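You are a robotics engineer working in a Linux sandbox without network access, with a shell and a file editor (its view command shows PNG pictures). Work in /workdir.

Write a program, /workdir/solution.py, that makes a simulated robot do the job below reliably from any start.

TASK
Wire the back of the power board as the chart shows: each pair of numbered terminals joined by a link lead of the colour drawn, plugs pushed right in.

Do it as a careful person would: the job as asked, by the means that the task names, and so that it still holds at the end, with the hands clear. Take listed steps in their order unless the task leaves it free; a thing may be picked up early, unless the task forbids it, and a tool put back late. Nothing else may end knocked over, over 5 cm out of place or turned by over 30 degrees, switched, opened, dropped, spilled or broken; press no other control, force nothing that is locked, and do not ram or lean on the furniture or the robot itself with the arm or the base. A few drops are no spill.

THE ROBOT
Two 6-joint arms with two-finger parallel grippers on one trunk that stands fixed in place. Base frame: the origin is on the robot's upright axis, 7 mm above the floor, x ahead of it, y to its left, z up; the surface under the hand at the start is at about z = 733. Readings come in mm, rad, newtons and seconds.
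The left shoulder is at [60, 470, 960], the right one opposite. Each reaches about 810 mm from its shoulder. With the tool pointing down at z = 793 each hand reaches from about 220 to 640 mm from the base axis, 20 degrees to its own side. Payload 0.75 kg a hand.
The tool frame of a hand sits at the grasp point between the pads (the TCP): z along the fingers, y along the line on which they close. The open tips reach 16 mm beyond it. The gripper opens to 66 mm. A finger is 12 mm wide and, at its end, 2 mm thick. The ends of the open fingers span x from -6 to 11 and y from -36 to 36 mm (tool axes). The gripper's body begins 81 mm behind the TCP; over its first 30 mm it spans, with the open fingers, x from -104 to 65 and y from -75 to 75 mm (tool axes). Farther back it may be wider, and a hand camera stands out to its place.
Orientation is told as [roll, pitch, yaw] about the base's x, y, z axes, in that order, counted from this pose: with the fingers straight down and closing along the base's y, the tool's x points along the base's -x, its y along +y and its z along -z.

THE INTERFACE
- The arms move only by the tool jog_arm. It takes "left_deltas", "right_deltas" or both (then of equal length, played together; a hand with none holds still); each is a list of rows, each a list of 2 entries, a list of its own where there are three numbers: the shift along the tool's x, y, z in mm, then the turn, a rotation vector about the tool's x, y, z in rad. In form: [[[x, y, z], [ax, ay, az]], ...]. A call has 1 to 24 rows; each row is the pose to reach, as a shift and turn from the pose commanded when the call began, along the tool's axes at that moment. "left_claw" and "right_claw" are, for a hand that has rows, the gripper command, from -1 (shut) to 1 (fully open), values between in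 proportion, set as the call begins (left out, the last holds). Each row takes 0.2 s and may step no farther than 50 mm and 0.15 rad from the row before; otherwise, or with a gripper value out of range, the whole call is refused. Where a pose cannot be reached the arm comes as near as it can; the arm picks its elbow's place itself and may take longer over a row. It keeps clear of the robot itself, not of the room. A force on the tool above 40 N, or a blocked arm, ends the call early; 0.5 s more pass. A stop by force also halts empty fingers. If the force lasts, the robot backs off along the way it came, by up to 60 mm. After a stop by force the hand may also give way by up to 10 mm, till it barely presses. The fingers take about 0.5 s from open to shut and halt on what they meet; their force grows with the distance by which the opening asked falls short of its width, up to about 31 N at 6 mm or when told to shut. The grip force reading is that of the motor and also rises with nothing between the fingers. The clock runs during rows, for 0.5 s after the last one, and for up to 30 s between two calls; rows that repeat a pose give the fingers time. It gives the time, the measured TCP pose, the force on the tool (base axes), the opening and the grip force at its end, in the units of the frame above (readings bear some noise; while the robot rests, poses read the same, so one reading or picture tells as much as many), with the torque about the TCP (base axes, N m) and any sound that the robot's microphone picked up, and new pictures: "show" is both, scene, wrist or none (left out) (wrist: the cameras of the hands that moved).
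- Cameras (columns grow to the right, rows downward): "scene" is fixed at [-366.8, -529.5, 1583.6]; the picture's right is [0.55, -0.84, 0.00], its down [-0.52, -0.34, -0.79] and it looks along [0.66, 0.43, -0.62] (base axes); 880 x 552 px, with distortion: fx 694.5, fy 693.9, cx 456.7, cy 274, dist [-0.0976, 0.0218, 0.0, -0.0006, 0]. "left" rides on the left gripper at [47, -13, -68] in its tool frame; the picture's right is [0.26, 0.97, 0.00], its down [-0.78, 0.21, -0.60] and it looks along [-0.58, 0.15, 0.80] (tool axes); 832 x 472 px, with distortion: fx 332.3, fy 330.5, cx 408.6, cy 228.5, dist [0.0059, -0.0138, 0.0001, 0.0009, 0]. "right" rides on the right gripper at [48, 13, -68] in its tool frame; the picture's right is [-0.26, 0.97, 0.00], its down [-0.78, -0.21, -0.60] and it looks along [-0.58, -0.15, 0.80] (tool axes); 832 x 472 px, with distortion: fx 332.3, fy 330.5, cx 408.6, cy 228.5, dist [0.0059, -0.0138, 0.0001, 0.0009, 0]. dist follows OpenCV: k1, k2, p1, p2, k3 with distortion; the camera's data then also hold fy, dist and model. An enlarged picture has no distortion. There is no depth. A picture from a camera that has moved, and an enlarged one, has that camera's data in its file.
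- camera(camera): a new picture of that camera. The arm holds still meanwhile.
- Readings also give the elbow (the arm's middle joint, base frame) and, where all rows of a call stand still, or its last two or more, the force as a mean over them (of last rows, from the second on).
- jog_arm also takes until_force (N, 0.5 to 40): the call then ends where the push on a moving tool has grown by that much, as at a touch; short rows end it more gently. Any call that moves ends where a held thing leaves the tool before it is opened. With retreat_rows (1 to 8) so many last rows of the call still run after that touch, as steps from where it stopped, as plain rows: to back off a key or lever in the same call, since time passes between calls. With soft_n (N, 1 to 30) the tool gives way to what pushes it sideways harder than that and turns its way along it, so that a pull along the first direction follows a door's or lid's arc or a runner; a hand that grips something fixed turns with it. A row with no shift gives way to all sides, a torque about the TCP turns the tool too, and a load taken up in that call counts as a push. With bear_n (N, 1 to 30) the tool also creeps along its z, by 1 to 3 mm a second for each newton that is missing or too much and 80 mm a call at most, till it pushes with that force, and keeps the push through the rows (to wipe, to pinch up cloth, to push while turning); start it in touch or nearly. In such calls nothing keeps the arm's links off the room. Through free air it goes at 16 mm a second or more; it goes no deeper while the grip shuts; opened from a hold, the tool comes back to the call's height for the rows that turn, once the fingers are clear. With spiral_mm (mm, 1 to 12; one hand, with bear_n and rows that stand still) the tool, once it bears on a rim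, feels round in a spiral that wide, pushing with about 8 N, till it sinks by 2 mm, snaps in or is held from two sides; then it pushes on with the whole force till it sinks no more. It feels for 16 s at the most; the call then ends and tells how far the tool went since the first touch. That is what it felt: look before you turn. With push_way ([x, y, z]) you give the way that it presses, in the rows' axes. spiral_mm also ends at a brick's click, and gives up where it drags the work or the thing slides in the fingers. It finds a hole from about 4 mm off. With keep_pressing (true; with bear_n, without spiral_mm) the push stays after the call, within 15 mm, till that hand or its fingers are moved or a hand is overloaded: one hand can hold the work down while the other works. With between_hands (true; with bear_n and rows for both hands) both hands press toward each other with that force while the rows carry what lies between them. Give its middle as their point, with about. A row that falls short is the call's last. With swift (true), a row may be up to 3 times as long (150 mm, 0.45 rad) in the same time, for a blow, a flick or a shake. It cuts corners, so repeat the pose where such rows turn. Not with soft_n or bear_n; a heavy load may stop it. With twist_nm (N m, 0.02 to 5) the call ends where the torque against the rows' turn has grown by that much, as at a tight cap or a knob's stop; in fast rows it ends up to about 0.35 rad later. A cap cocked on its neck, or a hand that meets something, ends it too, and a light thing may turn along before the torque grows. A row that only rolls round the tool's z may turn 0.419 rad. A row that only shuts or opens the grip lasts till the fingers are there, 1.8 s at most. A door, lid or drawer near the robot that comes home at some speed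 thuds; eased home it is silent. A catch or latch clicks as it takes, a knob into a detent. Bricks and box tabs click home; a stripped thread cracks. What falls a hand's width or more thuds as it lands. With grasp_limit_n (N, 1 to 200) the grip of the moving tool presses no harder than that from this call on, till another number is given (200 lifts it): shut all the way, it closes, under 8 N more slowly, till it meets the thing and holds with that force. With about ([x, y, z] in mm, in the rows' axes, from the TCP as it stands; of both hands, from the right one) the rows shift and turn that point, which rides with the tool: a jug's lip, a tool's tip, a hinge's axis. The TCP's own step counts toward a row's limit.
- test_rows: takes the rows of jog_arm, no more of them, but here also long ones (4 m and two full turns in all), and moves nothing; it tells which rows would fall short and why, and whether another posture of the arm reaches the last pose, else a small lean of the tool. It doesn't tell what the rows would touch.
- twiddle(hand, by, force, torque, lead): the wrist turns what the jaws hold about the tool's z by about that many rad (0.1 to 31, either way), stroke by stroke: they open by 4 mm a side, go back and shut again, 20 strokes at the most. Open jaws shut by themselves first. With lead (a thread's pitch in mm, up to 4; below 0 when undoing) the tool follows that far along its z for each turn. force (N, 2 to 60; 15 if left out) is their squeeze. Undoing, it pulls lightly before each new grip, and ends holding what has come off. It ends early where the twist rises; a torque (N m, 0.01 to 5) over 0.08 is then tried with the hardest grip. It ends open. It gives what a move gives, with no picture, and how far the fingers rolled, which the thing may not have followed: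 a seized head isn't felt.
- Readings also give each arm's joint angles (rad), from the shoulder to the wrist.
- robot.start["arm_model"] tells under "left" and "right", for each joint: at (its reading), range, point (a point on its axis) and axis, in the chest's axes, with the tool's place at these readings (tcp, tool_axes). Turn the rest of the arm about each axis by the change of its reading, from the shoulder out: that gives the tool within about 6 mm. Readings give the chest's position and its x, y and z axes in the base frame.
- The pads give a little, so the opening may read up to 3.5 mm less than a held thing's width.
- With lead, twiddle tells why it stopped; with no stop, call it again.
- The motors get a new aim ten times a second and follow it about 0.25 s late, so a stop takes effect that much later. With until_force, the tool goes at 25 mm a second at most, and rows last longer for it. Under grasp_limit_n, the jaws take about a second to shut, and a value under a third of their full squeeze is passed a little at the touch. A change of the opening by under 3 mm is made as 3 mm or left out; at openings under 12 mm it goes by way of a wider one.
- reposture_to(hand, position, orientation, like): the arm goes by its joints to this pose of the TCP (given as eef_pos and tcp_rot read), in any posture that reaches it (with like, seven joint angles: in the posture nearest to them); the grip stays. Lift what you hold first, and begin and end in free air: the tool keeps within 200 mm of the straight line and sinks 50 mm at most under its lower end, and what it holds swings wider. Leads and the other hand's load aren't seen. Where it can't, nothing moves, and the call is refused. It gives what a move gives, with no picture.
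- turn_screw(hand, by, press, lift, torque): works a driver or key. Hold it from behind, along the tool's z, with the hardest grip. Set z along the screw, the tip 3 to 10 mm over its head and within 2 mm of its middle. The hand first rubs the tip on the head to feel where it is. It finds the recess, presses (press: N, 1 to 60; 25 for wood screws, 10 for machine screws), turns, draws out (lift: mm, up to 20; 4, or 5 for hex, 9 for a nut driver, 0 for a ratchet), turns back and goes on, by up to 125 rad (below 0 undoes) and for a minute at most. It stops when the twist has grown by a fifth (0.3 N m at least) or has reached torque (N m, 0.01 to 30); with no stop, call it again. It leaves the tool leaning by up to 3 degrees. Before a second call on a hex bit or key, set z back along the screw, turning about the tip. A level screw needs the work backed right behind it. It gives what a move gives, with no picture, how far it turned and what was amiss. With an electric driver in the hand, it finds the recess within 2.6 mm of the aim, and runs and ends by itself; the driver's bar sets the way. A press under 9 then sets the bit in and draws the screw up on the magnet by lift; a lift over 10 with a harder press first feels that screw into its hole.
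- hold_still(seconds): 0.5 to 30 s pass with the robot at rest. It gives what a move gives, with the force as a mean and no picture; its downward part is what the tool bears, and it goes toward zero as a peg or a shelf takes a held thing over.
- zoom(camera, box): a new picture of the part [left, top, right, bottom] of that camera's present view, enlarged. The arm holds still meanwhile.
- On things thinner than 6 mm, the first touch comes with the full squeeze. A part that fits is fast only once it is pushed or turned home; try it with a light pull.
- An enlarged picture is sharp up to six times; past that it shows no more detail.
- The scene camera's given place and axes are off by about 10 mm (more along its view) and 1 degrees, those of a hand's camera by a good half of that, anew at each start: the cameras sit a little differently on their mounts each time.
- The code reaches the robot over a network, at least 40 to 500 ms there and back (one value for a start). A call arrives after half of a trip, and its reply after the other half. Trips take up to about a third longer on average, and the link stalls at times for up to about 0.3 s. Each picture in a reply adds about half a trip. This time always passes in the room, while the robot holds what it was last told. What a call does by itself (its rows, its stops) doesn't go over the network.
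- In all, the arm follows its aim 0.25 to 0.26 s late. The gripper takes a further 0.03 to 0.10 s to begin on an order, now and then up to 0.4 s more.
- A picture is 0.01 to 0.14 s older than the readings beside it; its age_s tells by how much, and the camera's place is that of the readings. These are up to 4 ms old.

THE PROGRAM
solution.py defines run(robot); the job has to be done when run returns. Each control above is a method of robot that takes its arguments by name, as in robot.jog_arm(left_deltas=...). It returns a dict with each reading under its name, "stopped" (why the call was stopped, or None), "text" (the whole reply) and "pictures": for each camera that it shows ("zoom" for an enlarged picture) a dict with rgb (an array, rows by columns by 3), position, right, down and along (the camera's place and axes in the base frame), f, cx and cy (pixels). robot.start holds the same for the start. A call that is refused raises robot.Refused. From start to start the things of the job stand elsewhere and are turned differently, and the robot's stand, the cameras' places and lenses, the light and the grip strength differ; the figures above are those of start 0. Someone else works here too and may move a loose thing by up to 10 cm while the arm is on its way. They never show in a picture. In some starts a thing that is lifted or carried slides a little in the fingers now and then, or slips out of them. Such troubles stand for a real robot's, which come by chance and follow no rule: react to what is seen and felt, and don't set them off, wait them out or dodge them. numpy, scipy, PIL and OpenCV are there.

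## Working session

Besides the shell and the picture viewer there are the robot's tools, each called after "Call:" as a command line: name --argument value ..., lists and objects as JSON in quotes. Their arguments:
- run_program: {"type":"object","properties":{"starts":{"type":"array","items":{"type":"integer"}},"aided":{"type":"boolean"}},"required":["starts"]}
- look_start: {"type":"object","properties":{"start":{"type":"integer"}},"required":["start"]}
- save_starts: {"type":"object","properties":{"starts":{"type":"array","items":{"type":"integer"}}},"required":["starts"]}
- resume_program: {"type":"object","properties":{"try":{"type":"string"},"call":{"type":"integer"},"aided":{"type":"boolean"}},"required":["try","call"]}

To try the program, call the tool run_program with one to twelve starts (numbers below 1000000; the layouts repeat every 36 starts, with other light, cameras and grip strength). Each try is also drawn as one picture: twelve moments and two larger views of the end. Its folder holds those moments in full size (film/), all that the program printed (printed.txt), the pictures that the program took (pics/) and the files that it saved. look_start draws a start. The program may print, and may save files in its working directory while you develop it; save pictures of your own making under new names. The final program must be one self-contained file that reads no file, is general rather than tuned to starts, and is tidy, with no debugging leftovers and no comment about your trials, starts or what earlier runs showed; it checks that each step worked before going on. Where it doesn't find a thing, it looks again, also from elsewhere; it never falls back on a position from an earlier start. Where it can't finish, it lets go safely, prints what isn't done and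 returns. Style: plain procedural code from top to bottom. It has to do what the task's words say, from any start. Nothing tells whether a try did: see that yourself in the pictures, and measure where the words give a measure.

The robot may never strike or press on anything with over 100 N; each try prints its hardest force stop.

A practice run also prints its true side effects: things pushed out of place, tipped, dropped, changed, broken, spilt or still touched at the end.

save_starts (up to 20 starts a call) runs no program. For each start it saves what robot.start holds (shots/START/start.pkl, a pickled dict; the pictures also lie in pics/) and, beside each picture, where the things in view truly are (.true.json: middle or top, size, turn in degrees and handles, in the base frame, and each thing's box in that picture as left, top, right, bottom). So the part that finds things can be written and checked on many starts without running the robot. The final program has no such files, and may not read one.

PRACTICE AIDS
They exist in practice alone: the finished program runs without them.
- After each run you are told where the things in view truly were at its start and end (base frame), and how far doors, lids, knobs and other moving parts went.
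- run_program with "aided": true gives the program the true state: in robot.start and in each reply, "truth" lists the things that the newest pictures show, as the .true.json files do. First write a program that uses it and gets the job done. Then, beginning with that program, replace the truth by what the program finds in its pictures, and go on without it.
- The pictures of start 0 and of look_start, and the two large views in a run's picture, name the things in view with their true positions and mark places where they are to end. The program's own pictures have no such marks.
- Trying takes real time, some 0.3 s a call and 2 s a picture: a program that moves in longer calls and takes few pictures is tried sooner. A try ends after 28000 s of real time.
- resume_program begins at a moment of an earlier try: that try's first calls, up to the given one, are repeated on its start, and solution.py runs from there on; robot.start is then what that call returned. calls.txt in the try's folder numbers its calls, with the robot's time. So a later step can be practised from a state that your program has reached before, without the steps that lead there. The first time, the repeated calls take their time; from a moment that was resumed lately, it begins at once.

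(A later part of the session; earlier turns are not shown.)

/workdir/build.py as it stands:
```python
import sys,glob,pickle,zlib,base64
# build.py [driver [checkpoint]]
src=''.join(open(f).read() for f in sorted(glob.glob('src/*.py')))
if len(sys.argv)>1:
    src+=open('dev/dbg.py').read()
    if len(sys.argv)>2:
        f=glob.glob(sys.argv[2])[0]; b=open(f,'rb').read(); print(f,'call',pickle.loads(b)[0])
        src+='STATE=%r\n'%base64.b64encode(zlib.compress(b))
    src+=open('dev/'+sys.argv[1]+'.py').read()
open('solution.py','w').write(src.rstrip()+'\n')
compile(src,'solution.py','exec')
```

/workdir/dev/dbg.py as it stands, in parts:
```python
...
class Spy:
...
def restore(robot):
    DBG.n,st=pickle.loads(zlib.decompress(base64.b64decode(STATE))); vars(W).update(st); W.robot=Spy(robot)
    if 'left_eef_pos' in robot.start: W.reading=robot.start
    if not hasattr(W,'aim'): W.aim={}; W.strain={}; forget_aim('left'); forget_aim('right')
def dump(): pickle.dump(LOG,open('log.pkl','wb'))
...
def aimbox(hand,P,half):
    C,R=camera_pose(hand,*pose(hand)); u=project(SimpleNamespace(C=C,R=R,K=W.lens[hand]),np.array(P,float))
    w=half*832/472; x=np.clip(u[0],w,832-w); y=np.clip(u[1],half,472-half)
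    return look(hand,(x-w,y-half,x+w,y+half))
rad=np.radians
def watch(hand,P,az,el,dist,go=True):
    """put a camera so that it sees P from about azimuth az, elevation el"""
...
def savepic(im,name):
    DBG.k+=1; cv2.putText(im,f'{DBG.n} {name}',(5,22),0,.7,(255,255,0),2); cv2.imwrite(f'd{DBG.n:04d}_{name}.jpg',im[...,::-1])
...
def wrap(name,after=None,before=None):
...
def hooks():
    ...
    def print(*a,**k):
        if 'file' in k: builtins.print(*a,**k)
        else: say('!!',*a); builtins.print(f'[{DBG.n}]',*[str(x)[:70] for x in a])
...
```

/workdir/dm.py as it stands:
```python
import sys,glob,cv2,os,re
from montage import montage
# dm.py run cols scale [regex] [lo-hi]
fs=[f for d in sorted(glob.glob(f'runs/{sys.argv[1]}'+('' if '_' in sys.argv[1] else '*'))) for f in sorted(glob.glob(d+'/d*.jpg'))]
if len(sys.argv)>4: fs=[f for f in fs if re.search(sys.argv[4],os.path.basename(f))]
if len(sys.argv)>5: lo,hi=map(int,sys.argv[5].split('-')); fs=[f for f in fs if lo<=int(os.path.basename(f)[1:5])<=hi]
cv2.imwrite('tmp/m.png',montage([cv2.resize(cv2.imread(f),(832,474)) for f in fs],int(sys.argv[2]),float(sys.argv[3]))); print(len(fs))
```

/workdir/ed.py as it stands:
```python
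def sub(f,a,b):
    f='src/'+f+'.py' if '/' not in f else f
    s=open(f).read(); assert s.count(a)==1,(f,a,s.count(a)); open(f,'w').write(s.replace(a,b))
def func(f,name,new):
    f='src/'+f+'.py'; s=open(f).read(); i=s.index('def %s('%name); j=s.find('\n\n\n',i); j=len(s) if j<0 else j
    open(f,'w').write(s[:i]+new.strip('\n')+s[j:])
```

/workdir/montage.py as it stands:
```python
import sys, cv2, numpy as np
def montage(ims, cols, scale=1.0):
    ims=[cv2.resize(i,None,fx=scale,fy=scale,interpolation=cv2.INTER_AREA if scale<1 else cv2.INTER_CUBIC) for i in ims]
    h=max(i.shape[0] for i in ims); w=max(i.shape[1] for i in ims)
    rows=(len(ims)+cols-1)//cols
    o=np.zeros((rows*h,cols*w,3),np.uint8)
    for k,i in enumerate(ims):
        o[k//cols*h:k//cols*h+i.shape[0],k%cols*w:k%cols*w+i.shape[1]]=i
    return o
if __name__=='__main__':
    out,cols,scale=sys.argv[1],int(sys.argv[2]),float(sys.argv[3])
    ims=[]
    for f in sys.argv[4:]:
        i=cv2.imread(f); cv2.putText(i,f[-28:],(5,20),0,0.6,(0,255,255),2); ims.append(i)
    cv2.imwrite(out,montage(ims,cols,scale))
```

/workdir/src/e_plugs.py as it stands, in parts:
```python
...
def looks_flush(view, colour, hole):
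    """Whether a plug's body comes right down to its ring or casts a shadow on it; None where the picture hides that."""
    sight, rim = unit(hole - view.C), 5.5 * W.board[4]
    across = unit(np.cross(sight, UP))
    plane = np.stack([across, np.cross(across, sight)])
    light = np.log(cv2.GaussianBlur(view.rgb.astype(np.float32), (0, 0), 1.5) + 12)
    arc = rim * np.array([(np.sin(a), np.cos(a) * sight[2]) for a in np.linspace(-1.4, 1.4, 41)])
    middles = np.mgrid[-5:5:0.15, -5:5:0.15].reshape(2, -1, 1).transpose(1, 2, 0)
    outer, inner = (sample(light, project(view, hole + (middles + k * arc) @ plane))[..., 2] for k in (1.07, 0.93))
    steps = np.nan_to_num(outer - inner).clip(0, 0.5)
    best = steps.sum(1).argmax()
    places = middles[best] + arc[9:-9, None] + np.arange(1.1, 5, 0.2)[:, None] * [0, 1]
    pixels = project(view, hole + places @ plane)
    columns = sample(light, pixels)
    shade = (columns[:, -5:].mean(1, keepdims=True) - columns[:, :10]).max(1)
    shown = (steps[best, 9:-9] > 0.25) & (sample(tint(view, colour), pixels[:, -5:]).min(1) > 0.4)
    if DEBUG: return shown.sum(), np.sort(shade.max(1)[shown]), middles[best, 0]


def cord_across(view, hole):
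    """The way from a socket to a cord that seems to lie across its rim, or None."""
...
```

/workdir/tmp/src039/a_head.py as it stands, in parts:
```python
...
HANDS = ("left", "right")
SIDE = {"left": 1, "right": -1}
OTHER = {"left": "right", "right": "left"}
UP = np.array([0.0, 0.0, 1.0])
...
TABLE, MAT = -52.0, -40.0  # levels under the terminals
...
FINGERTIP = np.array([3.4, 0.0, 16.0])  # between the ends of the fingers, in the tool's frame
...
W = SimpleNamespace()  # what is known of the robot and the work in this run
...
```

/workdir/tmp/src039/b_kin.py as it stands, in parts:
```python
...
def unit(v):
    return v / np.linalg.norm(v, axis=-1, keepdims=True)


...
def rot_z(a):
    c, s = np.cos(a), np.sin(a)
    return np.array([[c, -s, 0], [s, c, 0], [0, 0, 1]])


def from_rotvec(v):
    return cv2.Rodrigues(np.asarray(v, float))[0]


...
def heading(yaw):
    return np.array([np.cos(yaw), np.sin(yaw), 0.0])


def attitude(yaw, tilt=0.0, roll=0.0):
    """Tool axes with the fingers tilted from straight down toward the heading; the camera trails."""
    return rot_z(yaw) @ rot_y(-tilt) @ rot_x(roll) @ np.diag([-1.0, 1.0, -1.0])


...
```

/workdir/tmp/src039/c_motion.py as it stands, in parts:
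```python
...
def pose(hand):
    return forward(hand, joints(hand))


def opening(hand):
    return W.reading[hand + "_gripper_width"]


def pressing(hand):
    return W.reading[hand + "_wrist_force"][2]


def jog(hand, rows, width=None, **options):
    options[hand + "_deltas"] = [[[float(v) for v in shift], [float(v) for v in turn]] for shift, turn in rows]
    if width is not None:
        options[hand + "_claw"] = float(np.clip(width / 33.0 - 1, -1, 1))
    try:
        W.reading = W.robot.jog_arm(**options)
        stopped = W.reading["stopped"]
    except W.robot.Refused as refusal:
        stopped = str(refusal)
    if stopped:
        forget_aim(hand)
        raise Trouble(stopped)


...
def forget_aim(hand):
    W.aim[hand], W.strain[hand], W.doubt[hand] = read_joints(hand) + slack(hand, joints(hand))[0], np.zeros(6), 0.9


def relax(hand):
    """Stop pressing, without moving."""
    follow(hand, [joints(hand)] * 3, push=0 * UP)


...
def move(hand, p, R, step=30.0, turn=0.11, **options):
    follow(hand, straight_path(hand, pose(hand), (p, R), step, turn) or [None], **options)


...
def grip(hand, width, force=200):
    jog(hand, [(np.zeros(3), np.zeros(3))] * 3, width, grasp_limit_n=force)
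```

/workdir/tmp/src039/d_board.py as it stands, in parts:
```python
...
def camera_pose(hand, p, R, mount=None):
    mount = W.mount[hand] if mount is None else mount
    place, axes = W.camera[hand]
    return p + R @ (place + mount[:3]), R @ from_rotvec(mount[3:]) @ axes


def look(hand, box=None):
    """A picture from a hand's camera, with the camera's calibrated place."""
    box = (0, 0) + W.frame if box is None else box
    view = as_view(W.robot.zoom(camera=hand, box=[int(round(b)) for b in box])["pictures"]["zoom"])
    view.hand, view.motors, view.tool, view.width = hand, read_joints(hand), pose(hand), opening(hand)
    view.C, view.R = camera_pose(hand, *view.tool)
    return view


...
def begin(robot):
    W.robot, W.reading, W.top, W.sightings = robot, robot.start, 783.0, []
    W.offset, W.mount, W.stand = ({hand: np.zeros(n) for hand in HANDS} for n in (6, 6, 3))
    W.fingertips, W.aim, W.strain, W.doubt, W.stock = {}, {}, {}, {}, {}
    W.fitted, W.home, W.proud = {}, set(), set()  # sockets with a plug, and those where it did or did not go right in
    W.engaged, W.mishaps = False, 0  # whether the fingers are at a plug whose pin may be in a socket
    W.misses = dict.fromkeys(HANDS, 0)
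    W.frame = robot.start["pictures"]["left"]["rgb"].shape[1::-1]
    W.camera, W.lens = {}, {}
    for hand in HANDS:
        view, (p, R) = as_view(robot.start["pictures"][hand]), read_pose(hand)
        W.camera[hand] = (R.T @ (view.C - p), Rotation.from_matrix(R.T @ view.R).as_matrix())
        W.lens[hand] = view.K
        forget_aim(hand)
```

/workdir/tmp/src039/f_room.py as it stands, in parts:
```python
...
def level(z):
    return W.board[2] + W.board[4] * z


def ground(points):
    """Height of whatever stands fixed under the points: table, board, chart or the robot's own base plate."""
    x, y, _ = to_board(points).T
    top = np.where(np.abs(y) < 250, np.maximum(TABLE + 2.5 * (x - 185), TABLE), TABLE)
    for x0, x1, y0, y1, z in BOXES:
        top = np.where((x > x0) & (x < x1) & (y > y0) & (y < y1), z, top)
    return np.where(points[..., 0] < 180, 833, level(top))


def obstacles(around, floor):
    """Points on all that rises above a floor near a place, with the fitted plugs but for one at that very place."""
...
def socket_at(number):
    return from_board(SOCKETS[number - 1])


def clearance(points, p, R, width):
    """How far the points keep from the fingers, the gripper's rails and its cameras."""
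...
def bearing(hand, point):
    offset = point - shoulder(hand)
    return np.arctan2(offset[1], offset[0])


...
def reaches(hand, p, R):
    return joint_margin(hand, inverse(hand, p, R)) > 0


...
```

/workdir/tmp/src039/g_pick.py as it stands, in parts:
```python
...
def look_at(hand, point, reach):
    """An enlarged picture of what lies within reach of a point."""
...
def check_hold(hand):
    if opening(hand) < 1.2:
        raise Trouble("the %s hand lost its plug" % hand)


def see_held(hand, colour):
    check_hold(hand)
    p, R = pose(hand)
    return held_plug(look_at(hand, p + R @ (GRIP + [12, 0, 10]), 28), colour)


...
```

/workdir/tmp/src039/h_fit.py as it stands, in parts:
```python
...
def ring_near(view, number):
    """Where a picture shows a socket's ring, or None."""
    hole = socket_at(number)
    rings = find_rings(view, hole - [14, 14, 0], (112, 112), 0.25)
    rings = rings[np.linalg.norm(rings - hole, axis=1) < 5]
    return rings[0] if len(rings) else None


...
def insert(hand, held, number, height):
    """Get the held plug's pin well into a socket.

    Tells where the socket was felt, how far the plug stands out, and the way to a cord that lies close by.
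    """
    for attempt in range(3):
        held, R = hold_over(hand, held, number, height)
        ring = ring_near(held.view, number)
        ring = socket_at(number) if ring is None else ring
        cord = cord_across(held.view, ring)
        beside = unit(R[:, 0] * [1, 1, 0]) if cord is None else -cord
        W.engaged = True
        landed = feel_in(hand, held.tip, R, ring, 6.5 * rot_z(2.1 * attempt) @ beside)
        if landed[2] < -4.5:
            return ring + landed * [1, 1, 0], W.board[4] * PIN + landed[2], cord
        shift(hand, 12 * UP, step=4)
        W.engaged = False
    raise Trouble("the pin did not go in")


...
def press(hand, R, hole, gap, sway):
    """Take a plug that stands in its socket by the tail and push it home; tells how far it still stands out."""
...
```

View /workdir/tmp/m.png

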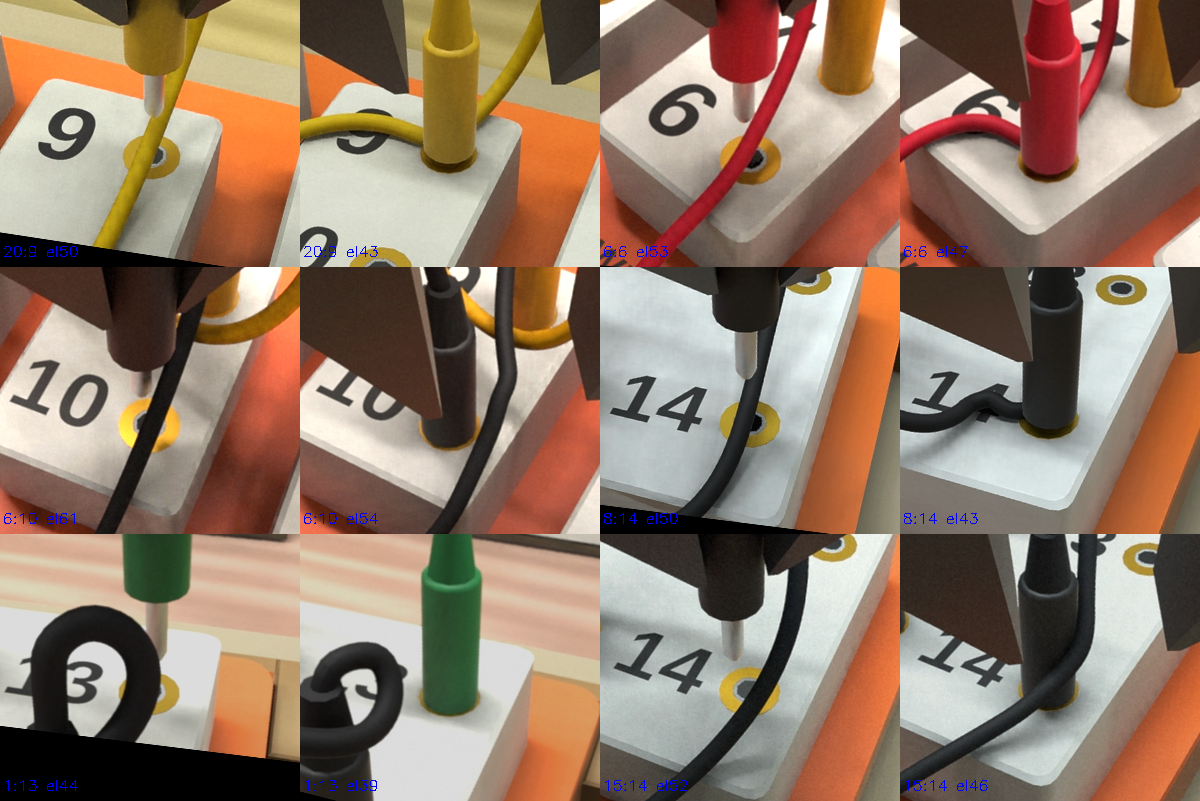

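```bash
cd /workdir && for a in 20:9 6:6 6:10 8:14 15:14 13:13; do s=${a%:*}; n=${a#*:}; grep -m1 -B1 "ring $n " runs/039_start$s/say.txt | cut -c1-140; grep "=== FIT.* $n " runs/039_start$s/say.txt; done
cat > /tmp/e1.py <<'E'
from ed import *
sub('d_board','''    box = (0, 0) + W.frame if box is None else box
''','''    if not W.at_rest:
        W.reading, W.at_rest = W.robot.hold_still(seconds=0.5), True
    box = (0, 0) + W.frame if box is None else box
''')
sub('c_motion','''    try:
        W.reading = W.robot.jog_arm(**options)''','''    W.at_rest = False
    try:
        W.reading = W.robot.jog_arm(**options)''')
sub('d_board','''    W.robot, W.reading, W.top, W.sightings = robot, robot.start, 783.0, []''','''    W.robot, W.reading, W.at_rest, W.top, W.sightings = robot, robot.start, True, 783.0, []''')
sub('f_room','np.abs(y) < 250, np.maximum(TABLE + 2.5 * (x - 185), TABLE)','np.abs(y) < 300, np.maximum(TABLE + 2.5 * (x - 150), TABLE)')
sub('e_plugs','''    if DEBUG: return shown.sum(), np.sort(shade.max(1)[shown]), middles[best, 0]
''','''    return np.median(shade.max(1)[shown]) < 0.45 if shown.sum() >= 7 else None
''')
func('h_fit','feel_in','''
def steer(hand, tip, R, place, **options):
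    """Move the held plug's tip toward a place; tells where it has got to."""
    move(hand, place - R @ tip, R, **options)
    check_hold(hand)
    p, axes = pose(hand)
    return p + axes @ tip


def touch_down(hand, tip, R, spot):
    """Set the pin on a block, which tells how far from the camera its tip really is."""
    steer(hand, tip, R, spot + 10 * UP, step=5)
    steer(hand, tip, R, spot + 5 * UP, step=5)
    for depth in (2, 4.5, 7):
        touch = (steer(hand, tip, R, spot - depth * UP, step=2, push=0 * UP) - spot)[2]
        if touch + depth > 2.2 or pressing(hand) > 9:
            break
    sight = unit(tip - camera_pose(hand, np.zeros(3), np.eye(3))[0])
    return tip - sight * np.clip(touch, -5, 3) / (R @ sight)[2]


def feel_in(hand, tip, R, ring):
    """Feel a pin into a socket and push it on as far as the grip allows; tells where the tip is, from the ring."""
    def go(to, **options):
        return steer(hand, tip, R, ring + to, **options) - ring

    offsets = np.mgrid[-4:4.1:0.25, -4:4.1:0.25, 0:1].reshape(3, -1).T
    chance = np.exp(-np.linalg.norm(offsets, axis=1) / 0.7)
    landed = pose(hand)[0] + pose(hand)[1] @ tip - ring
    for _ in range(7):
        aim = offsets[cv2.GaussianBlur(chance.reshape(33, 33), (0, 0), 3).argmax()]
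        go(landed * [1, 1, 0] + 4 * UP, step=4, push=0 * UP)
        go(aim + 3 * UP, step=4)
        landed = go(aim - 3.5 * UP, step=2, push=-1.5 * UP)
        if landed[2] < -1.6:
            aim = landed * [1, 1, 0]
            for force in (4, 8, 12, 14, 16):
                landed = go(aim + (landed[2] - 2.5) * UP, step=2, push=-force * UP)
                if landed[2] < -8 or pressing(hand) > 20 or (force > 10 and landed[2] > -3.5):
                    break
            if landed[2] < -3.5:
                break
        chance *= 1 - 0.9 * np.exp(-(np.linalg.norm((offsets - landed)[:, :2], axis=1) / 1.2) ** 4)
    relax(hand)
    return landed
''')
sub('h_fit','feel_in(hand, held.tip, R, ring, 6.5 * rot_z(2.1 * attempt) @ beside)','feel_in(hand, touch_down(hand, held.tip, R, ring + 6.5 * rot_z(2.1 * attempt) @ beside), R, ring)')
sub('dev/dbg.py',"    if 'left_eef_pos' in robot.start: W.reading=robot.start\n","    W.at_rest=False\n    if 'left_eef_pos' in robot.start: W.reading=robot.start\n")
E
PYTHONPATH=. python3 /tmp/e1.py
cat > dev/e20.py <<'E'
def run(robot):
    restore(robot); hooks(); h,N,col=CASE; o=OTHER[h]
    for k in HANDS: forget_aim(k)
    held=see_held(h,col); R=pose(h)[1]; ring=ring_near(held.view,N); ring=socket_at(N) if ring is None else ring
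    watch(o,ring+30*UP,rad(-80*SIDE[o]),rad(25),230)
    def pic():
        a=aimbox(o,ring+35*UP,110).rgb; v=look_at(h,ring+6*UP,34); c=cord_across(v,ring); print('cord',c)
        savepic((np.hstack([a[:,150:-150],v.rgb[:,150:-150]])*1.2).clip(0,255).astype(np.uint8),'a'); return c
    way=pic()
    for far in (15,25,40):
        tip=touch_down(h,held.tip,R,ring-6.5*way); print(tip-held.tip)
        print(steer(h,tip,R,ring-6.5*way+1*UP,step=2,push=0*UP)-ring)
        print(steer(h,tip,R,ring+far*way+1*UP,step=3)-ring); pic()
        steer(h,tip,R,ring+12*UP,step=4)
        pic()
CASE='right',9,'yellow'
E
python3 build.py e20 runs/039_start20/ck_w1.pkl
```

```text
[237] held angle 26 y -0.3 out 15.8 tip [15.32 -0.38 37.34] s33 w 8.0 world y83 t0 truth[425.0, -150.0, 815.0] y103.0 t1
[237] ring 9 [ 0.29 -0.84  0.  ]
[200] === FIT yellow 9 right
[512] held angle 20 y -0.1 out 19.8 tip [11.79 -0.35 43.96] s51 w 8.6 world y-227 t2 
[512] ring 6 None
[477] === FIT red 6 right
[813] held angle 7 y 1.4 out 13.9 tip [ 9.22  0.23 38.44] s19 w 8.6 world y16 t2 
[813] ring 10 [-0.7  -0.96  0.  ]
[782] === FIT black 10 right
[894] held angle 28 y -0.2 out 12.0 tip [15.54  0.03 33.91] s62 w 8.5 world y-42 t1 truth[413.0, -120.0, 835.0] y139.0 t1
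[894] ring 14 [-0.54 -1.17  0.  ]
[840] === FIT black 14 right
[859] === FIT black 14 right
[848] held angle 21 y 0.4 out 15.6 tip [11.14  0.02 39.5 ] s43 w 8.4 world y-250 t1 truth[462.0, -156.0, 829.0] y29.0 t1
[848] ring 14 None
[779] === FIT black 14 right
[808] === FIT black 14 right
[994] held angle 18 y 0.8 out 16.9 tip [10.18  0.13 40.69] s32 w 8.2 world y-260 t2 truth[497.0, -104.0, 831.0] y-62.0 t1
[994] ring 13 [0.36 0.11 0.  ]
[933] === FIT green 13 right
[953] === FIT green 13 right
runs/039_start20/ck_w1.pkl call 200
```

Call:
resume_program --try "039_start20" --call 237 --aided true

```text
start 20: the program ran to its end; ended at 411 s after 44 calls; force stops 0; side effects: pw yellow2 a is still touched; pw red1 lead is still touched; picture: runs/040_start20/film.png
truly, at the start (base frame, mm): yellow link lead middle [676.0, 336.0, 734.0]; yellow link plug middle [609.0, 375.0, 737.0], turned 67.0 degrees; yellow link plug middle [601.0, 324.0, 737.0], turned 118.0 degrees; green link lead middle [432.0, 224.0, 745.0]; green link plug middle [311.0, 251.0, 748.0], turned 89.0 degrees; green link plug middle [340.0, 215.0, 748.0], turned 76.0 degrees; red link lead middle [343.0, 143.0, 748.0]; red link plug middle [334.0, 193.0, 748.0], turned 43.0 degrees; red link plug middle [295.0, 215.0, 748.0], turned 29.0 degrees; black link lead middle [416.0, 115.0, 745.0]; black link plug middle [305.0, 121.0, 748.0], turned 89.0 degrees; black link plug middle [303.0, 92.0, 748.0], turned 87.0 degrees; yellow link lead middle [605.0, -683.0, 734.0]; yellow link plug middle [553.0, -625.0, 737.0], turned 53.0 degrees; yellow link plug middle [534.0, -650.0, 737.0], turned 53.0 degrees; black link lead middle [405.0, -369.0, 745.0]
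truly, at the end (base frame, mm): yellow link lead middle [676.0, 336.0, 734.0]; yellow link plug middle [609.0, 375.0, 737.0], turned 67.0 degrees; yellow link plug middle [601.0, 324.0, 737.0], turned 118.0 degrees; green link lead middle [432.0, 224.0, 745.0]; green link plug middle [311.0, 252.0, 748.0], turned 90.0 degrees; green link plug middle [340.0, 215.0, 748.0], turned 75.0 degrees; red link lead middle [438.0, -32.0, 857.0]; red link plug middle [430.0, -46.0, 791.0], turned -106.0 degrees; red link plug middle [443.0, 3.0, 791.0], turned 28.0 degrees; black link lead middle [416.0, 115.0, 745.0]; black link plug middle [305.0, 122.0, 748.0], turned 89.0 degrees; black link plug middle [303.0, 92.0, 748.0], turned 87.0 degrees; yellow link lead middle [403.0, -132.0, 799.0]; yellow link plug middle [423.0, -150.0, 815.0], turned 106.0 degrees; yellow link plug middle [291.0, -124.0, 751.0], turned -114.0 degrees; black link lead middle [405.0, -369.0, 745.0]
[202] watch [ -1.4    0.44 230.  ]
[206] cord [0.1  0.99 0.  ]
[209] [-0.19 -0.07  0.6 ]
[210] [-1.31 -5.28 -0.01]
[211] [ 5.54  4.11 -1.42]
[214] cord [-0.12  0.99  0.  ]
[218] cord [-0.03  1.    0.  ]
[222] [ 0.09  0.03 -0.28]
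[223] [-1.18 -3.13  1.2 ]
[224] [ 0.77 26.4   1.13]
[227] cord None
[231] cord None
[235] [ 0.02  0.01 -0.05]
[236] [-1.21 -5.76  1.07]
[237] [ 3.24 41.1   1.59]
[240] cord None
[244] cord None
```

```bash
cd /workdir && python3 dm.py 040_start20 2 0.75 _a
```

```text
7
```

View /workdir/tmp/m.png

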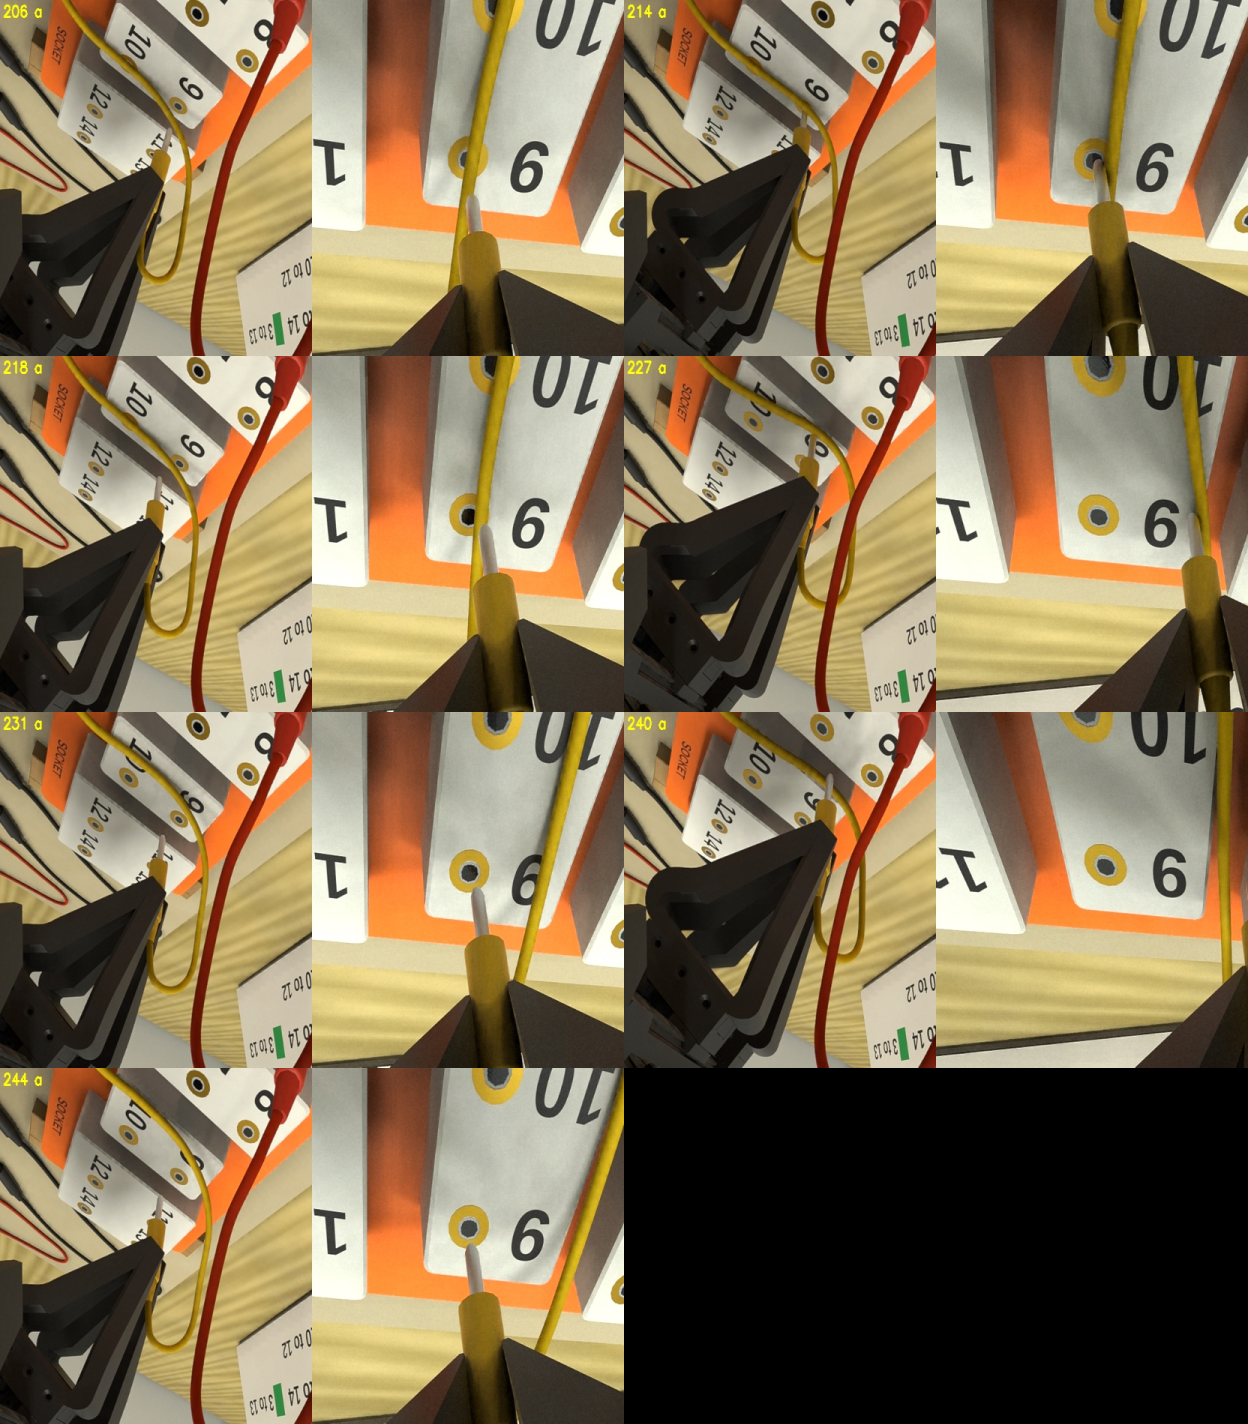

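```bash
cd /workdir && grep -h "SEATED" runs/039_*/say.txt | grep -vc "cord None"; grep -h "SEATED" runs/039_*/say.txt | grep -v "cord None" | awk '{print $3}' | sort -n | uniq -c | tr '\n' ' '; grep "PRESS\|rake" runs/039_start20/say.txt | sed -n 3,8p
cat > /tmp/e1.py <<'E'
from ed import *
func('h_fit','rake','''
def rake(hand, hole, way):
    """Draw both fingertips along the block past a plug, to push out a cord that is caught under it."""
    fixed, plans = obstacles(hole, level(5)), []
    for lean, skew, flip, far in itertools.product(np.arange(0, 0.5, 0.06), (0, 0.3, -0.3), (0, np.pi), (16, 11, 6)):
        tilted = from_rotvec(lean * np.cross(heading(bearing(hand, hole)), UP))
        R = tilted @ attitude(np.arctan2(way[1], way[0]) + skew + flip)
        width = 11.5 + 28 * abs(R[2, 1])
        p = hole - 5.1 * abs(R[2, 0]) * -UP - R @ (FINGERTIP - [0, np.sign(R[2, 1]) * (width - 11.5) / 2, 0])
        p = p + 6 * abs(R[2, 1]) * UP
        if all(reaches(hand, p + at, R) for at in (-10 * way, far * way, 30 * UP)):
            room = min(clearance(fixed, p + at * way, R, width) for at in (-9, far / 2, far))
            plans.append((min(room, 0) - 8 * lean - 3 * abs(skew) + far / 8 - flip / 3, p, R, width, far))
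    if not plans or max(plan[0] for plan in plans) < -7:
        return False
    _, p, R, width, far = max(plans, key=lambda plan: plan[0])
    if DEBUG: print('rake',_,R[2],width,far)
    grip(hand, width + 6)
    move(hand, p + 30 * UP, R, step=5)
    move(hand, p - 9 * way + 8 * UP, R, step=5)
    move(hand, p - 9 * way, R, step=3, push=-3 * UP)
    grip(hand, width)
    move(hand, p + far * way, R, step=2, push=2 * way - 3 * UP)
    move(hand, p + 26 * UP, R, step=4, push=0 * UP, width=width + 6)
    return True
''')
E
PYTHONPATH=. python3 /tmp/e1.py
cat > dev/e21.py <<'E'
DEBUG=1
def run(robot):
    restore(robot); hooks(); h,N,col,way=CASE; o=OTHER[h]; way=np.array(way)
    for k in HANDS: forget_aim(k)
    R=pose(h)[1]; ring=socket_at(N)+[.3,-.8,0]; W.fitted[N]=col
    watch(o,ring+10*UP,rad(-60*SIDE[o]),rad(30),230)
    def pic(*a,**k):
        a=aimbox(o,ring+5*UP,45).rgb; v=look_at(h,ring+6*UP,30); c=looks_flush(v,col,ring); print('flush',c,(pose(h)[0]+pose(h)[1]@FINGERTIP-ring),W.reading[h+'_wrist_force'])
        savepic((np.hstack([a[::-1,::-1][:,180:-180],v.rgb[::-1,::-1][:,180:-180]])*1.2).clip(0,255).astype(np.uint8),'a'); return c
    pic(); m=move; wrap('move',pic)
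    rake(h,ring,way); globals()['move']=m
    print(press(h,R,ring,2.5,3)); pic()
CASE='right',9,'yellow',[0.1,.99,0]
E
python3 build.py e21 runs/039_start20/ck_w1.pkl
```

```text
13
      4 5       1 6       2 9       1 10       2 13       3 14 [258] PRESS right gap 2.86 lean 0.43 w 5.40 d 491 F 0.8 was 4.8
[270] PRESS right gap 3.21 lean 0.43 w 5.40 d 491 F 0.7 was 2.9
[276] !! rake True
[288] PRESS right gap 3.09 lean 0.43 w 5.61 d 491 F 0.8 was 3.0
[294] !! rake True
[306] PRESS right gap 3.07 lean 0.43 w 5.40 d 491 F -0.1 was 3.1
runs/039_start20/ck_w1.pkl call 200
```

Call:
resume_program --try "039_start20" --call 270 --aided true

```text
start 20: the program crashed; ended at 425 s after 20 calls; force stops 1, the hardest at 40 N; side effects: pw board is still touched; pw yellow2 a is still touched; pw yellow2 lead is still touched; picture: runs/041_start20/film.png
truly, at the start (base frame, mm): yellow link lead middle [676.0, 336.0, 734.0]; yellow link plug middle [609.0, 375.0, 737.0], turned 67.0 degrees; yellow link plug middle [601.0, 324.0, 737.0], turned 118.0 degrees; green link lead middle [432.0, 224.0, 745.0]; green link plug middle [311.0, 251.0, 748.0], turned 89.0 degrees; green link plug middle [340.0, 215.0, 748.0], turned 76.0 degrees; red link lead middle [343.0, 143.0, 748.0]; red link plug middle [334.0, 193.0, 748.0], turned 43.0 degrees; red link plug middle [295.0, 215.0, 748.0], turned 29.0 degrees; black link lead middle [416.0, 115.0, 745.0]; black link plug middle [305.0, 121.0, 748.0], turned 89.0 degrees; black link plug middle [303.0, 92.0, 748.0], turned 87.0 degrees; yellow link lead middle [605.0, -683.0, 734.0]; yellow link plug middle [553.0, -625.0, 737.0], turned 53.0 degrees; yellow link plug middle [534.0, -650.0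, 737.0], turned 53.0 degrees; black link lead middle [405.0, -369.0, 745.0]
truly, at the end (base frame, mm): yellow link lead middle [676.0, 336.0, 734.0]; yellow link plug middle [609.0, 375.0, 737.0], turned 67.0 degrees; yellow link plug middle [601.0, 324.0, 737.0], turned 118.0 degrees; green link lead middle [432.0, 224.0, 745.0]; green link plug middle [340.0, 215.0, 748.0], turned 75.0 degrees; red link lead middle [440.0, -25.0, 858.0]; red link plug middle [430.0, -46.0, 791.0], turned -106.0 degrees; red link plug middle [444.0, 3.0, 791.0], turned 28.0 degrees; black link lead middle [416.0, 115.0, 745.0]; black link plug middle [305.0, 122.0, 748.0], turned 89.0 degrees; black link plug middle [303.0, 92.0, 748.0], turned 87.0 degrees; yellow link lead middle [404.0, -139.0, 790.0]; yellow link plug middle [426.0, -149.0, 793.0], turned 98.0 degrees; yellow link plug middle [291.0, -126.0, 751.0], turned -115.0 degrees; black link lead middle [405.0, -369.0, 745.0]; black link plug middle [313.0, -270.0, 748.0], turned 48.0 degrees
[200] watch [ -1.05   0.52 230.  ]
[205] flush False [ 1.01  0.58 31.56] [-1.2, -1.5, 2.4]
[205] rake 2.0 [ 0.  0. -1.] 11.5 16
[210] flush False [-0.28 -2.31 27.05] [-5.4, -5.3, 0.7]
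[214] flush False [-1.05 -9.01  8.54] [0.8, 0.8, 3.4]
[218] flush False [ -1.63 -10.09   0.79] [-5.5, -3.9, 13.2]
Traceback (most recent call last):
  File "solution.py", line 1803, in run
    rake(h,ring,way); globals()['move']=m
    ~~~~^^^^^^^^^^^^
  File "solution.py", line 1716, in g
    r=f(*a,**k)
  File "solution.py", line 1364, in rake
    move(hand, p + far * way, R, step=2, push=2 * way - 3 * UP)
    ~~~~^^^^^^^^^^^^^^^^^^^^^^^^^^^^^^^^^^^^^^^^^^^^^^^^^^^^^^^
  File "solution.py", line 1716, in g
    r=f(*a,**k)
  File "solution.py", line 271, in move
    follow(hand, straight_path(hand, pose(hand), (p, R), step, turn) or [None], **options)
    ~~~~~~^^^^^^^^^^^^^^^^^^^^^^^^^^^^^^^^^^^^^^^^^^^^^^^^^^^^^^^^^^^^^^^^^^^^^^^^^^^^^^^^
  File "solution.py", line 1716, in g
    r=f(*a,**k)
  File "solution.py", line 224, in follow
    jog(hand, [(R.T @ (a - p), to_rotvec(R.T @ A)) for a, A in poses[first + 1:first + 25]], **options)
    ~~~^^^^^^^^^^^^^^^^^^^^^^^^^^^^^^^^^^^^^^^^^^^^^^^^^^^^^^^^^^^^^^^^^^^^^^^^^^^^^^^^^^^^^^^^^^^^^^^^
  File "solution.py", line 189, in jog
    raise Trouble(stopped)
<run_path>.Trouble: stopped in row 14 (right hand): the force on the tool passed its limit at 40 N (the readings are from after the stop); the commanded pose is now the measured one
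```

```bash
cd /workdir && python3 dm.py 041_start20 2 0.7 _a
```

```text
4
```

View /workdir/tmp/m.png

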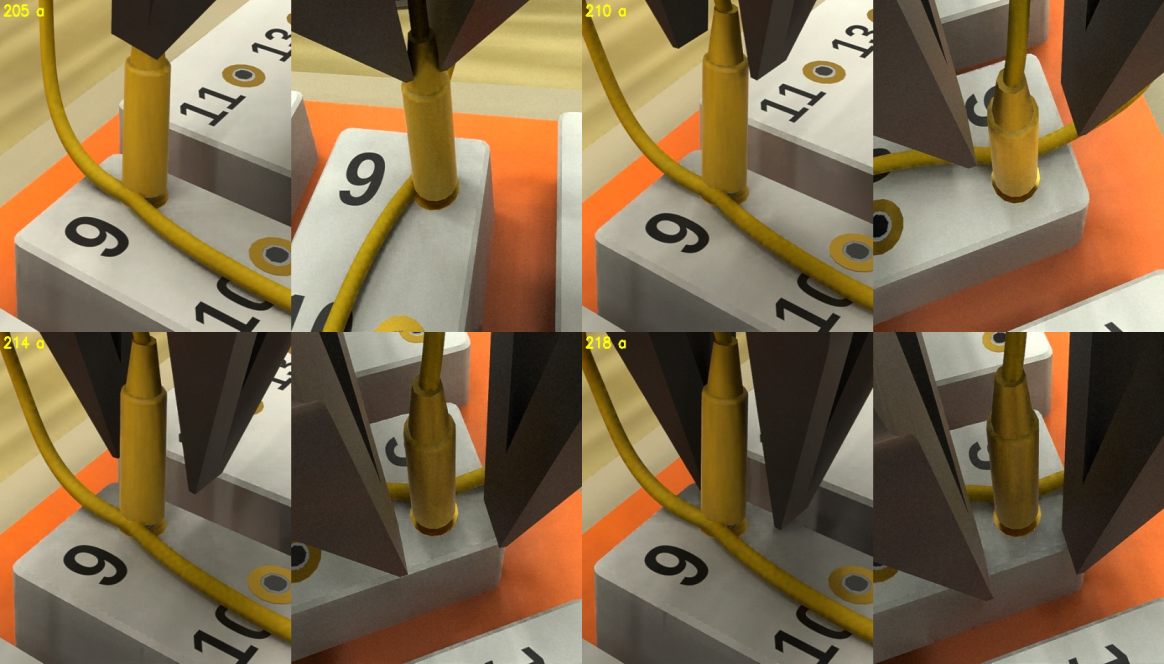

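```bash
cd /workdir && tail -4 runs/041_start20/calls.txt | cut -c1-700; ls runs/041_start20 runs/041_start20/film
```

```text
287 420.1 s zoom
288 420.3 s zoom
289 421.8 s jog_arm
290 425.3 s jog_arm
runs/041_start20:
calls.txt
d0205_a.jpg
d0210_a.jpg
d0214_a.jpg
d0218_a.jpg
film
film.png
pics
printed.txt
say.txt
solution.py

runs/041_start20/film:
00_363s.png
01_363s.png
02_382s.png
03_382s.png
04_382s.png
05_382s.png
06_406s.png
07_406s.png
08_406s.png
09_406s.png
10_425s.png
11_425s.png
```

```bash
cd /workdir && cat > /tmp/e1.py <<'E'
from ed import *
sub('h_fit','''    move(hand, p - 9 * way, R, step=3, push=-3 * UP)
    grip(hand, width)
    move(hand, p + far * way, R, step=2, push=2 * way - 3 * UP)
''','''    move(hand, p - 9 * way + UP, R, step=3, push=0 * UP)
    grip(hand, width)
    for at in np.arange(-4, far + 1, 5):
        move(hand, p + at * way + UP, R, step=2, push=0 * UP)
''')
sub('dev/e21.py',"W.reading[h+'_wrist_force'])","W.reading[h+'_wrist_force'],opening(h))")
E
PYTHONPATH=. python3 /tmp/e1.py; python3 build.py e21 runs/039_start20/ck_w1.pkl
```

```text
runs/039_start20/ck_w1.pkl call 200
```

Call:
resume_program --try "039_start20" --call 270 --aided true

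```text
start 20: the program crashed; ended at 441 s after 43 calls; force stops 0; side effects: none; picture: runs/042_start20/film.png
truly, at the start (base frame, mm): yellow link lead middle [676.0, 336.0, 734.0]; yellow link plug middle [609.0, 375.0, 737.0], turned 67.0 degrees; yellow link plug middle [601.0, 324.0, 737.0], turned 118.0 degrees; green link lead middle [432.0, 224.0, 745.0]; green link plug middle [311.0, 251.0, 748.0], turned 89.0 degrees; green link plug middle [340.0, 215.0, 748.0], turned 76.0 degrees; red link lead middle [343.0, 143.0, 748.0]; red link plug middle [334.0, 193.0, 748.0], turned 43.0 degrees; red link plug middle [295.0, 215.0, 748.0], turned 29.0 degrees; black link lead middle [416.0, 115.0, 745.0]; black link plug middle [305.0, 121.0, 748.0], turned 89.0 degrees; black link plug middle [303.0, 92.0, 748.0], turned 87.0 degrees; yellow link lead middle [605.0, -683.0, 734.0]; yellow link plug middle [553.0, -625.0, 737.0], turned 53.0 degrees; yellow link plug middle [534.0, -650.0, 737.0], turned 53.0 degrees; black link lead middle [405.0, -369.0, 745.0]
truly, at the end (base frame, mm): yellow link lead middle [676.0, 336.0, 734.0]; yellow link plug middle [609.0, 375.0, 737.0], turned 67.0 degrees; yellow link plug middle [601.0, 324.0, 737.0], turned 118.0 degrees; green link lead middle [432.0, 224.0, 745.0]; green link plug middle [311.0, 252.0, 748.0], turned 90.0 degrees; green link plug middle [340.0, 215.0, 748.0], turned 75.0 degrees; red link lead middle [441.0, -25.0, 858.0]; red link plug middle [430.0, -46.0, 791.0], turned -106.0 degrees; red link plug middle [444.0, 3.0, 791.0], turned 28.0 degrees; black link lead middle [416.0, 115.0, 745.0]; black link plug middle [305.0, 122.0, 748.0], turned 89.0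 degrees; black link plug middle [303.0, 92.0, 748.0], turned 86.0 degrees; yellow link lead middle [404.0, -128.0, 792.0]; yellow link plug middle [426.0, -149.0, 793.0], turned 100.0 degrees; yellow link plug middle [293.0, -128.0, 750.0], turned -104.0 degrees; black link lead middle [405.0, -369.0, 745.0]
[200] watch [ -1.05   0.52 230.  ]
[205] flush False [ 1.01  0.58 31.56] [-1.2, -1.5, 2.4] 5.0
[205] rake 2.0 [ 0.  0. -1.] 11.5 16
[210] flush False [ 0.05 -2.08 26.71] [-6.7, -5.8, -0.3] 17.9
[214] flush False [-1.26 -9.5   8.65] [0.8, 0.9, 3.3] 18.1
[218] flush False [-1.53 -8.42  2.33] [-4.1, -4.2, 1.7] 18.1
[223] flush False [-0.61 -4.6   1.31] [-5.3, -6.4, 1.8] 11.9
[227] flush True [ 0.38 -1.91  0.82] [-6.1, -8.1, 1.7] 11.9
[231] flush False [ 1.03 -0.49  1.04] [-7.8, -9.0, 4.6] 10.6
[235] flush False [2.34 3.95 0.79] [-8.8, -10.0, 5.8] 11.5
[239] flush False [ 3.69 11.23  0.83] [-5.5, -7.9, 3.8] 10.9
[243] flush False [-1.45  0.67 25.14] [6.6, 5.9, -2.4] 17.9
Traceback (most recent call last):
  File "solution.py", line 1804, in run
    rake(h,ring,way); globals()['move']=m
    ~~~~^^^^^^^^^^^^
  File "solution.py", line 1718, in g
    if after: after(r,*a,**k)
              ~~~~~^^^^^^^^^^
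TypeError: hooks.<locals>.<lambda>() missing 1 required positional argument: 'w'
```

```bash
cd /workdir && python3 dm.py 042_start20 2 0.7 _a 216-400
```

```text
7
```

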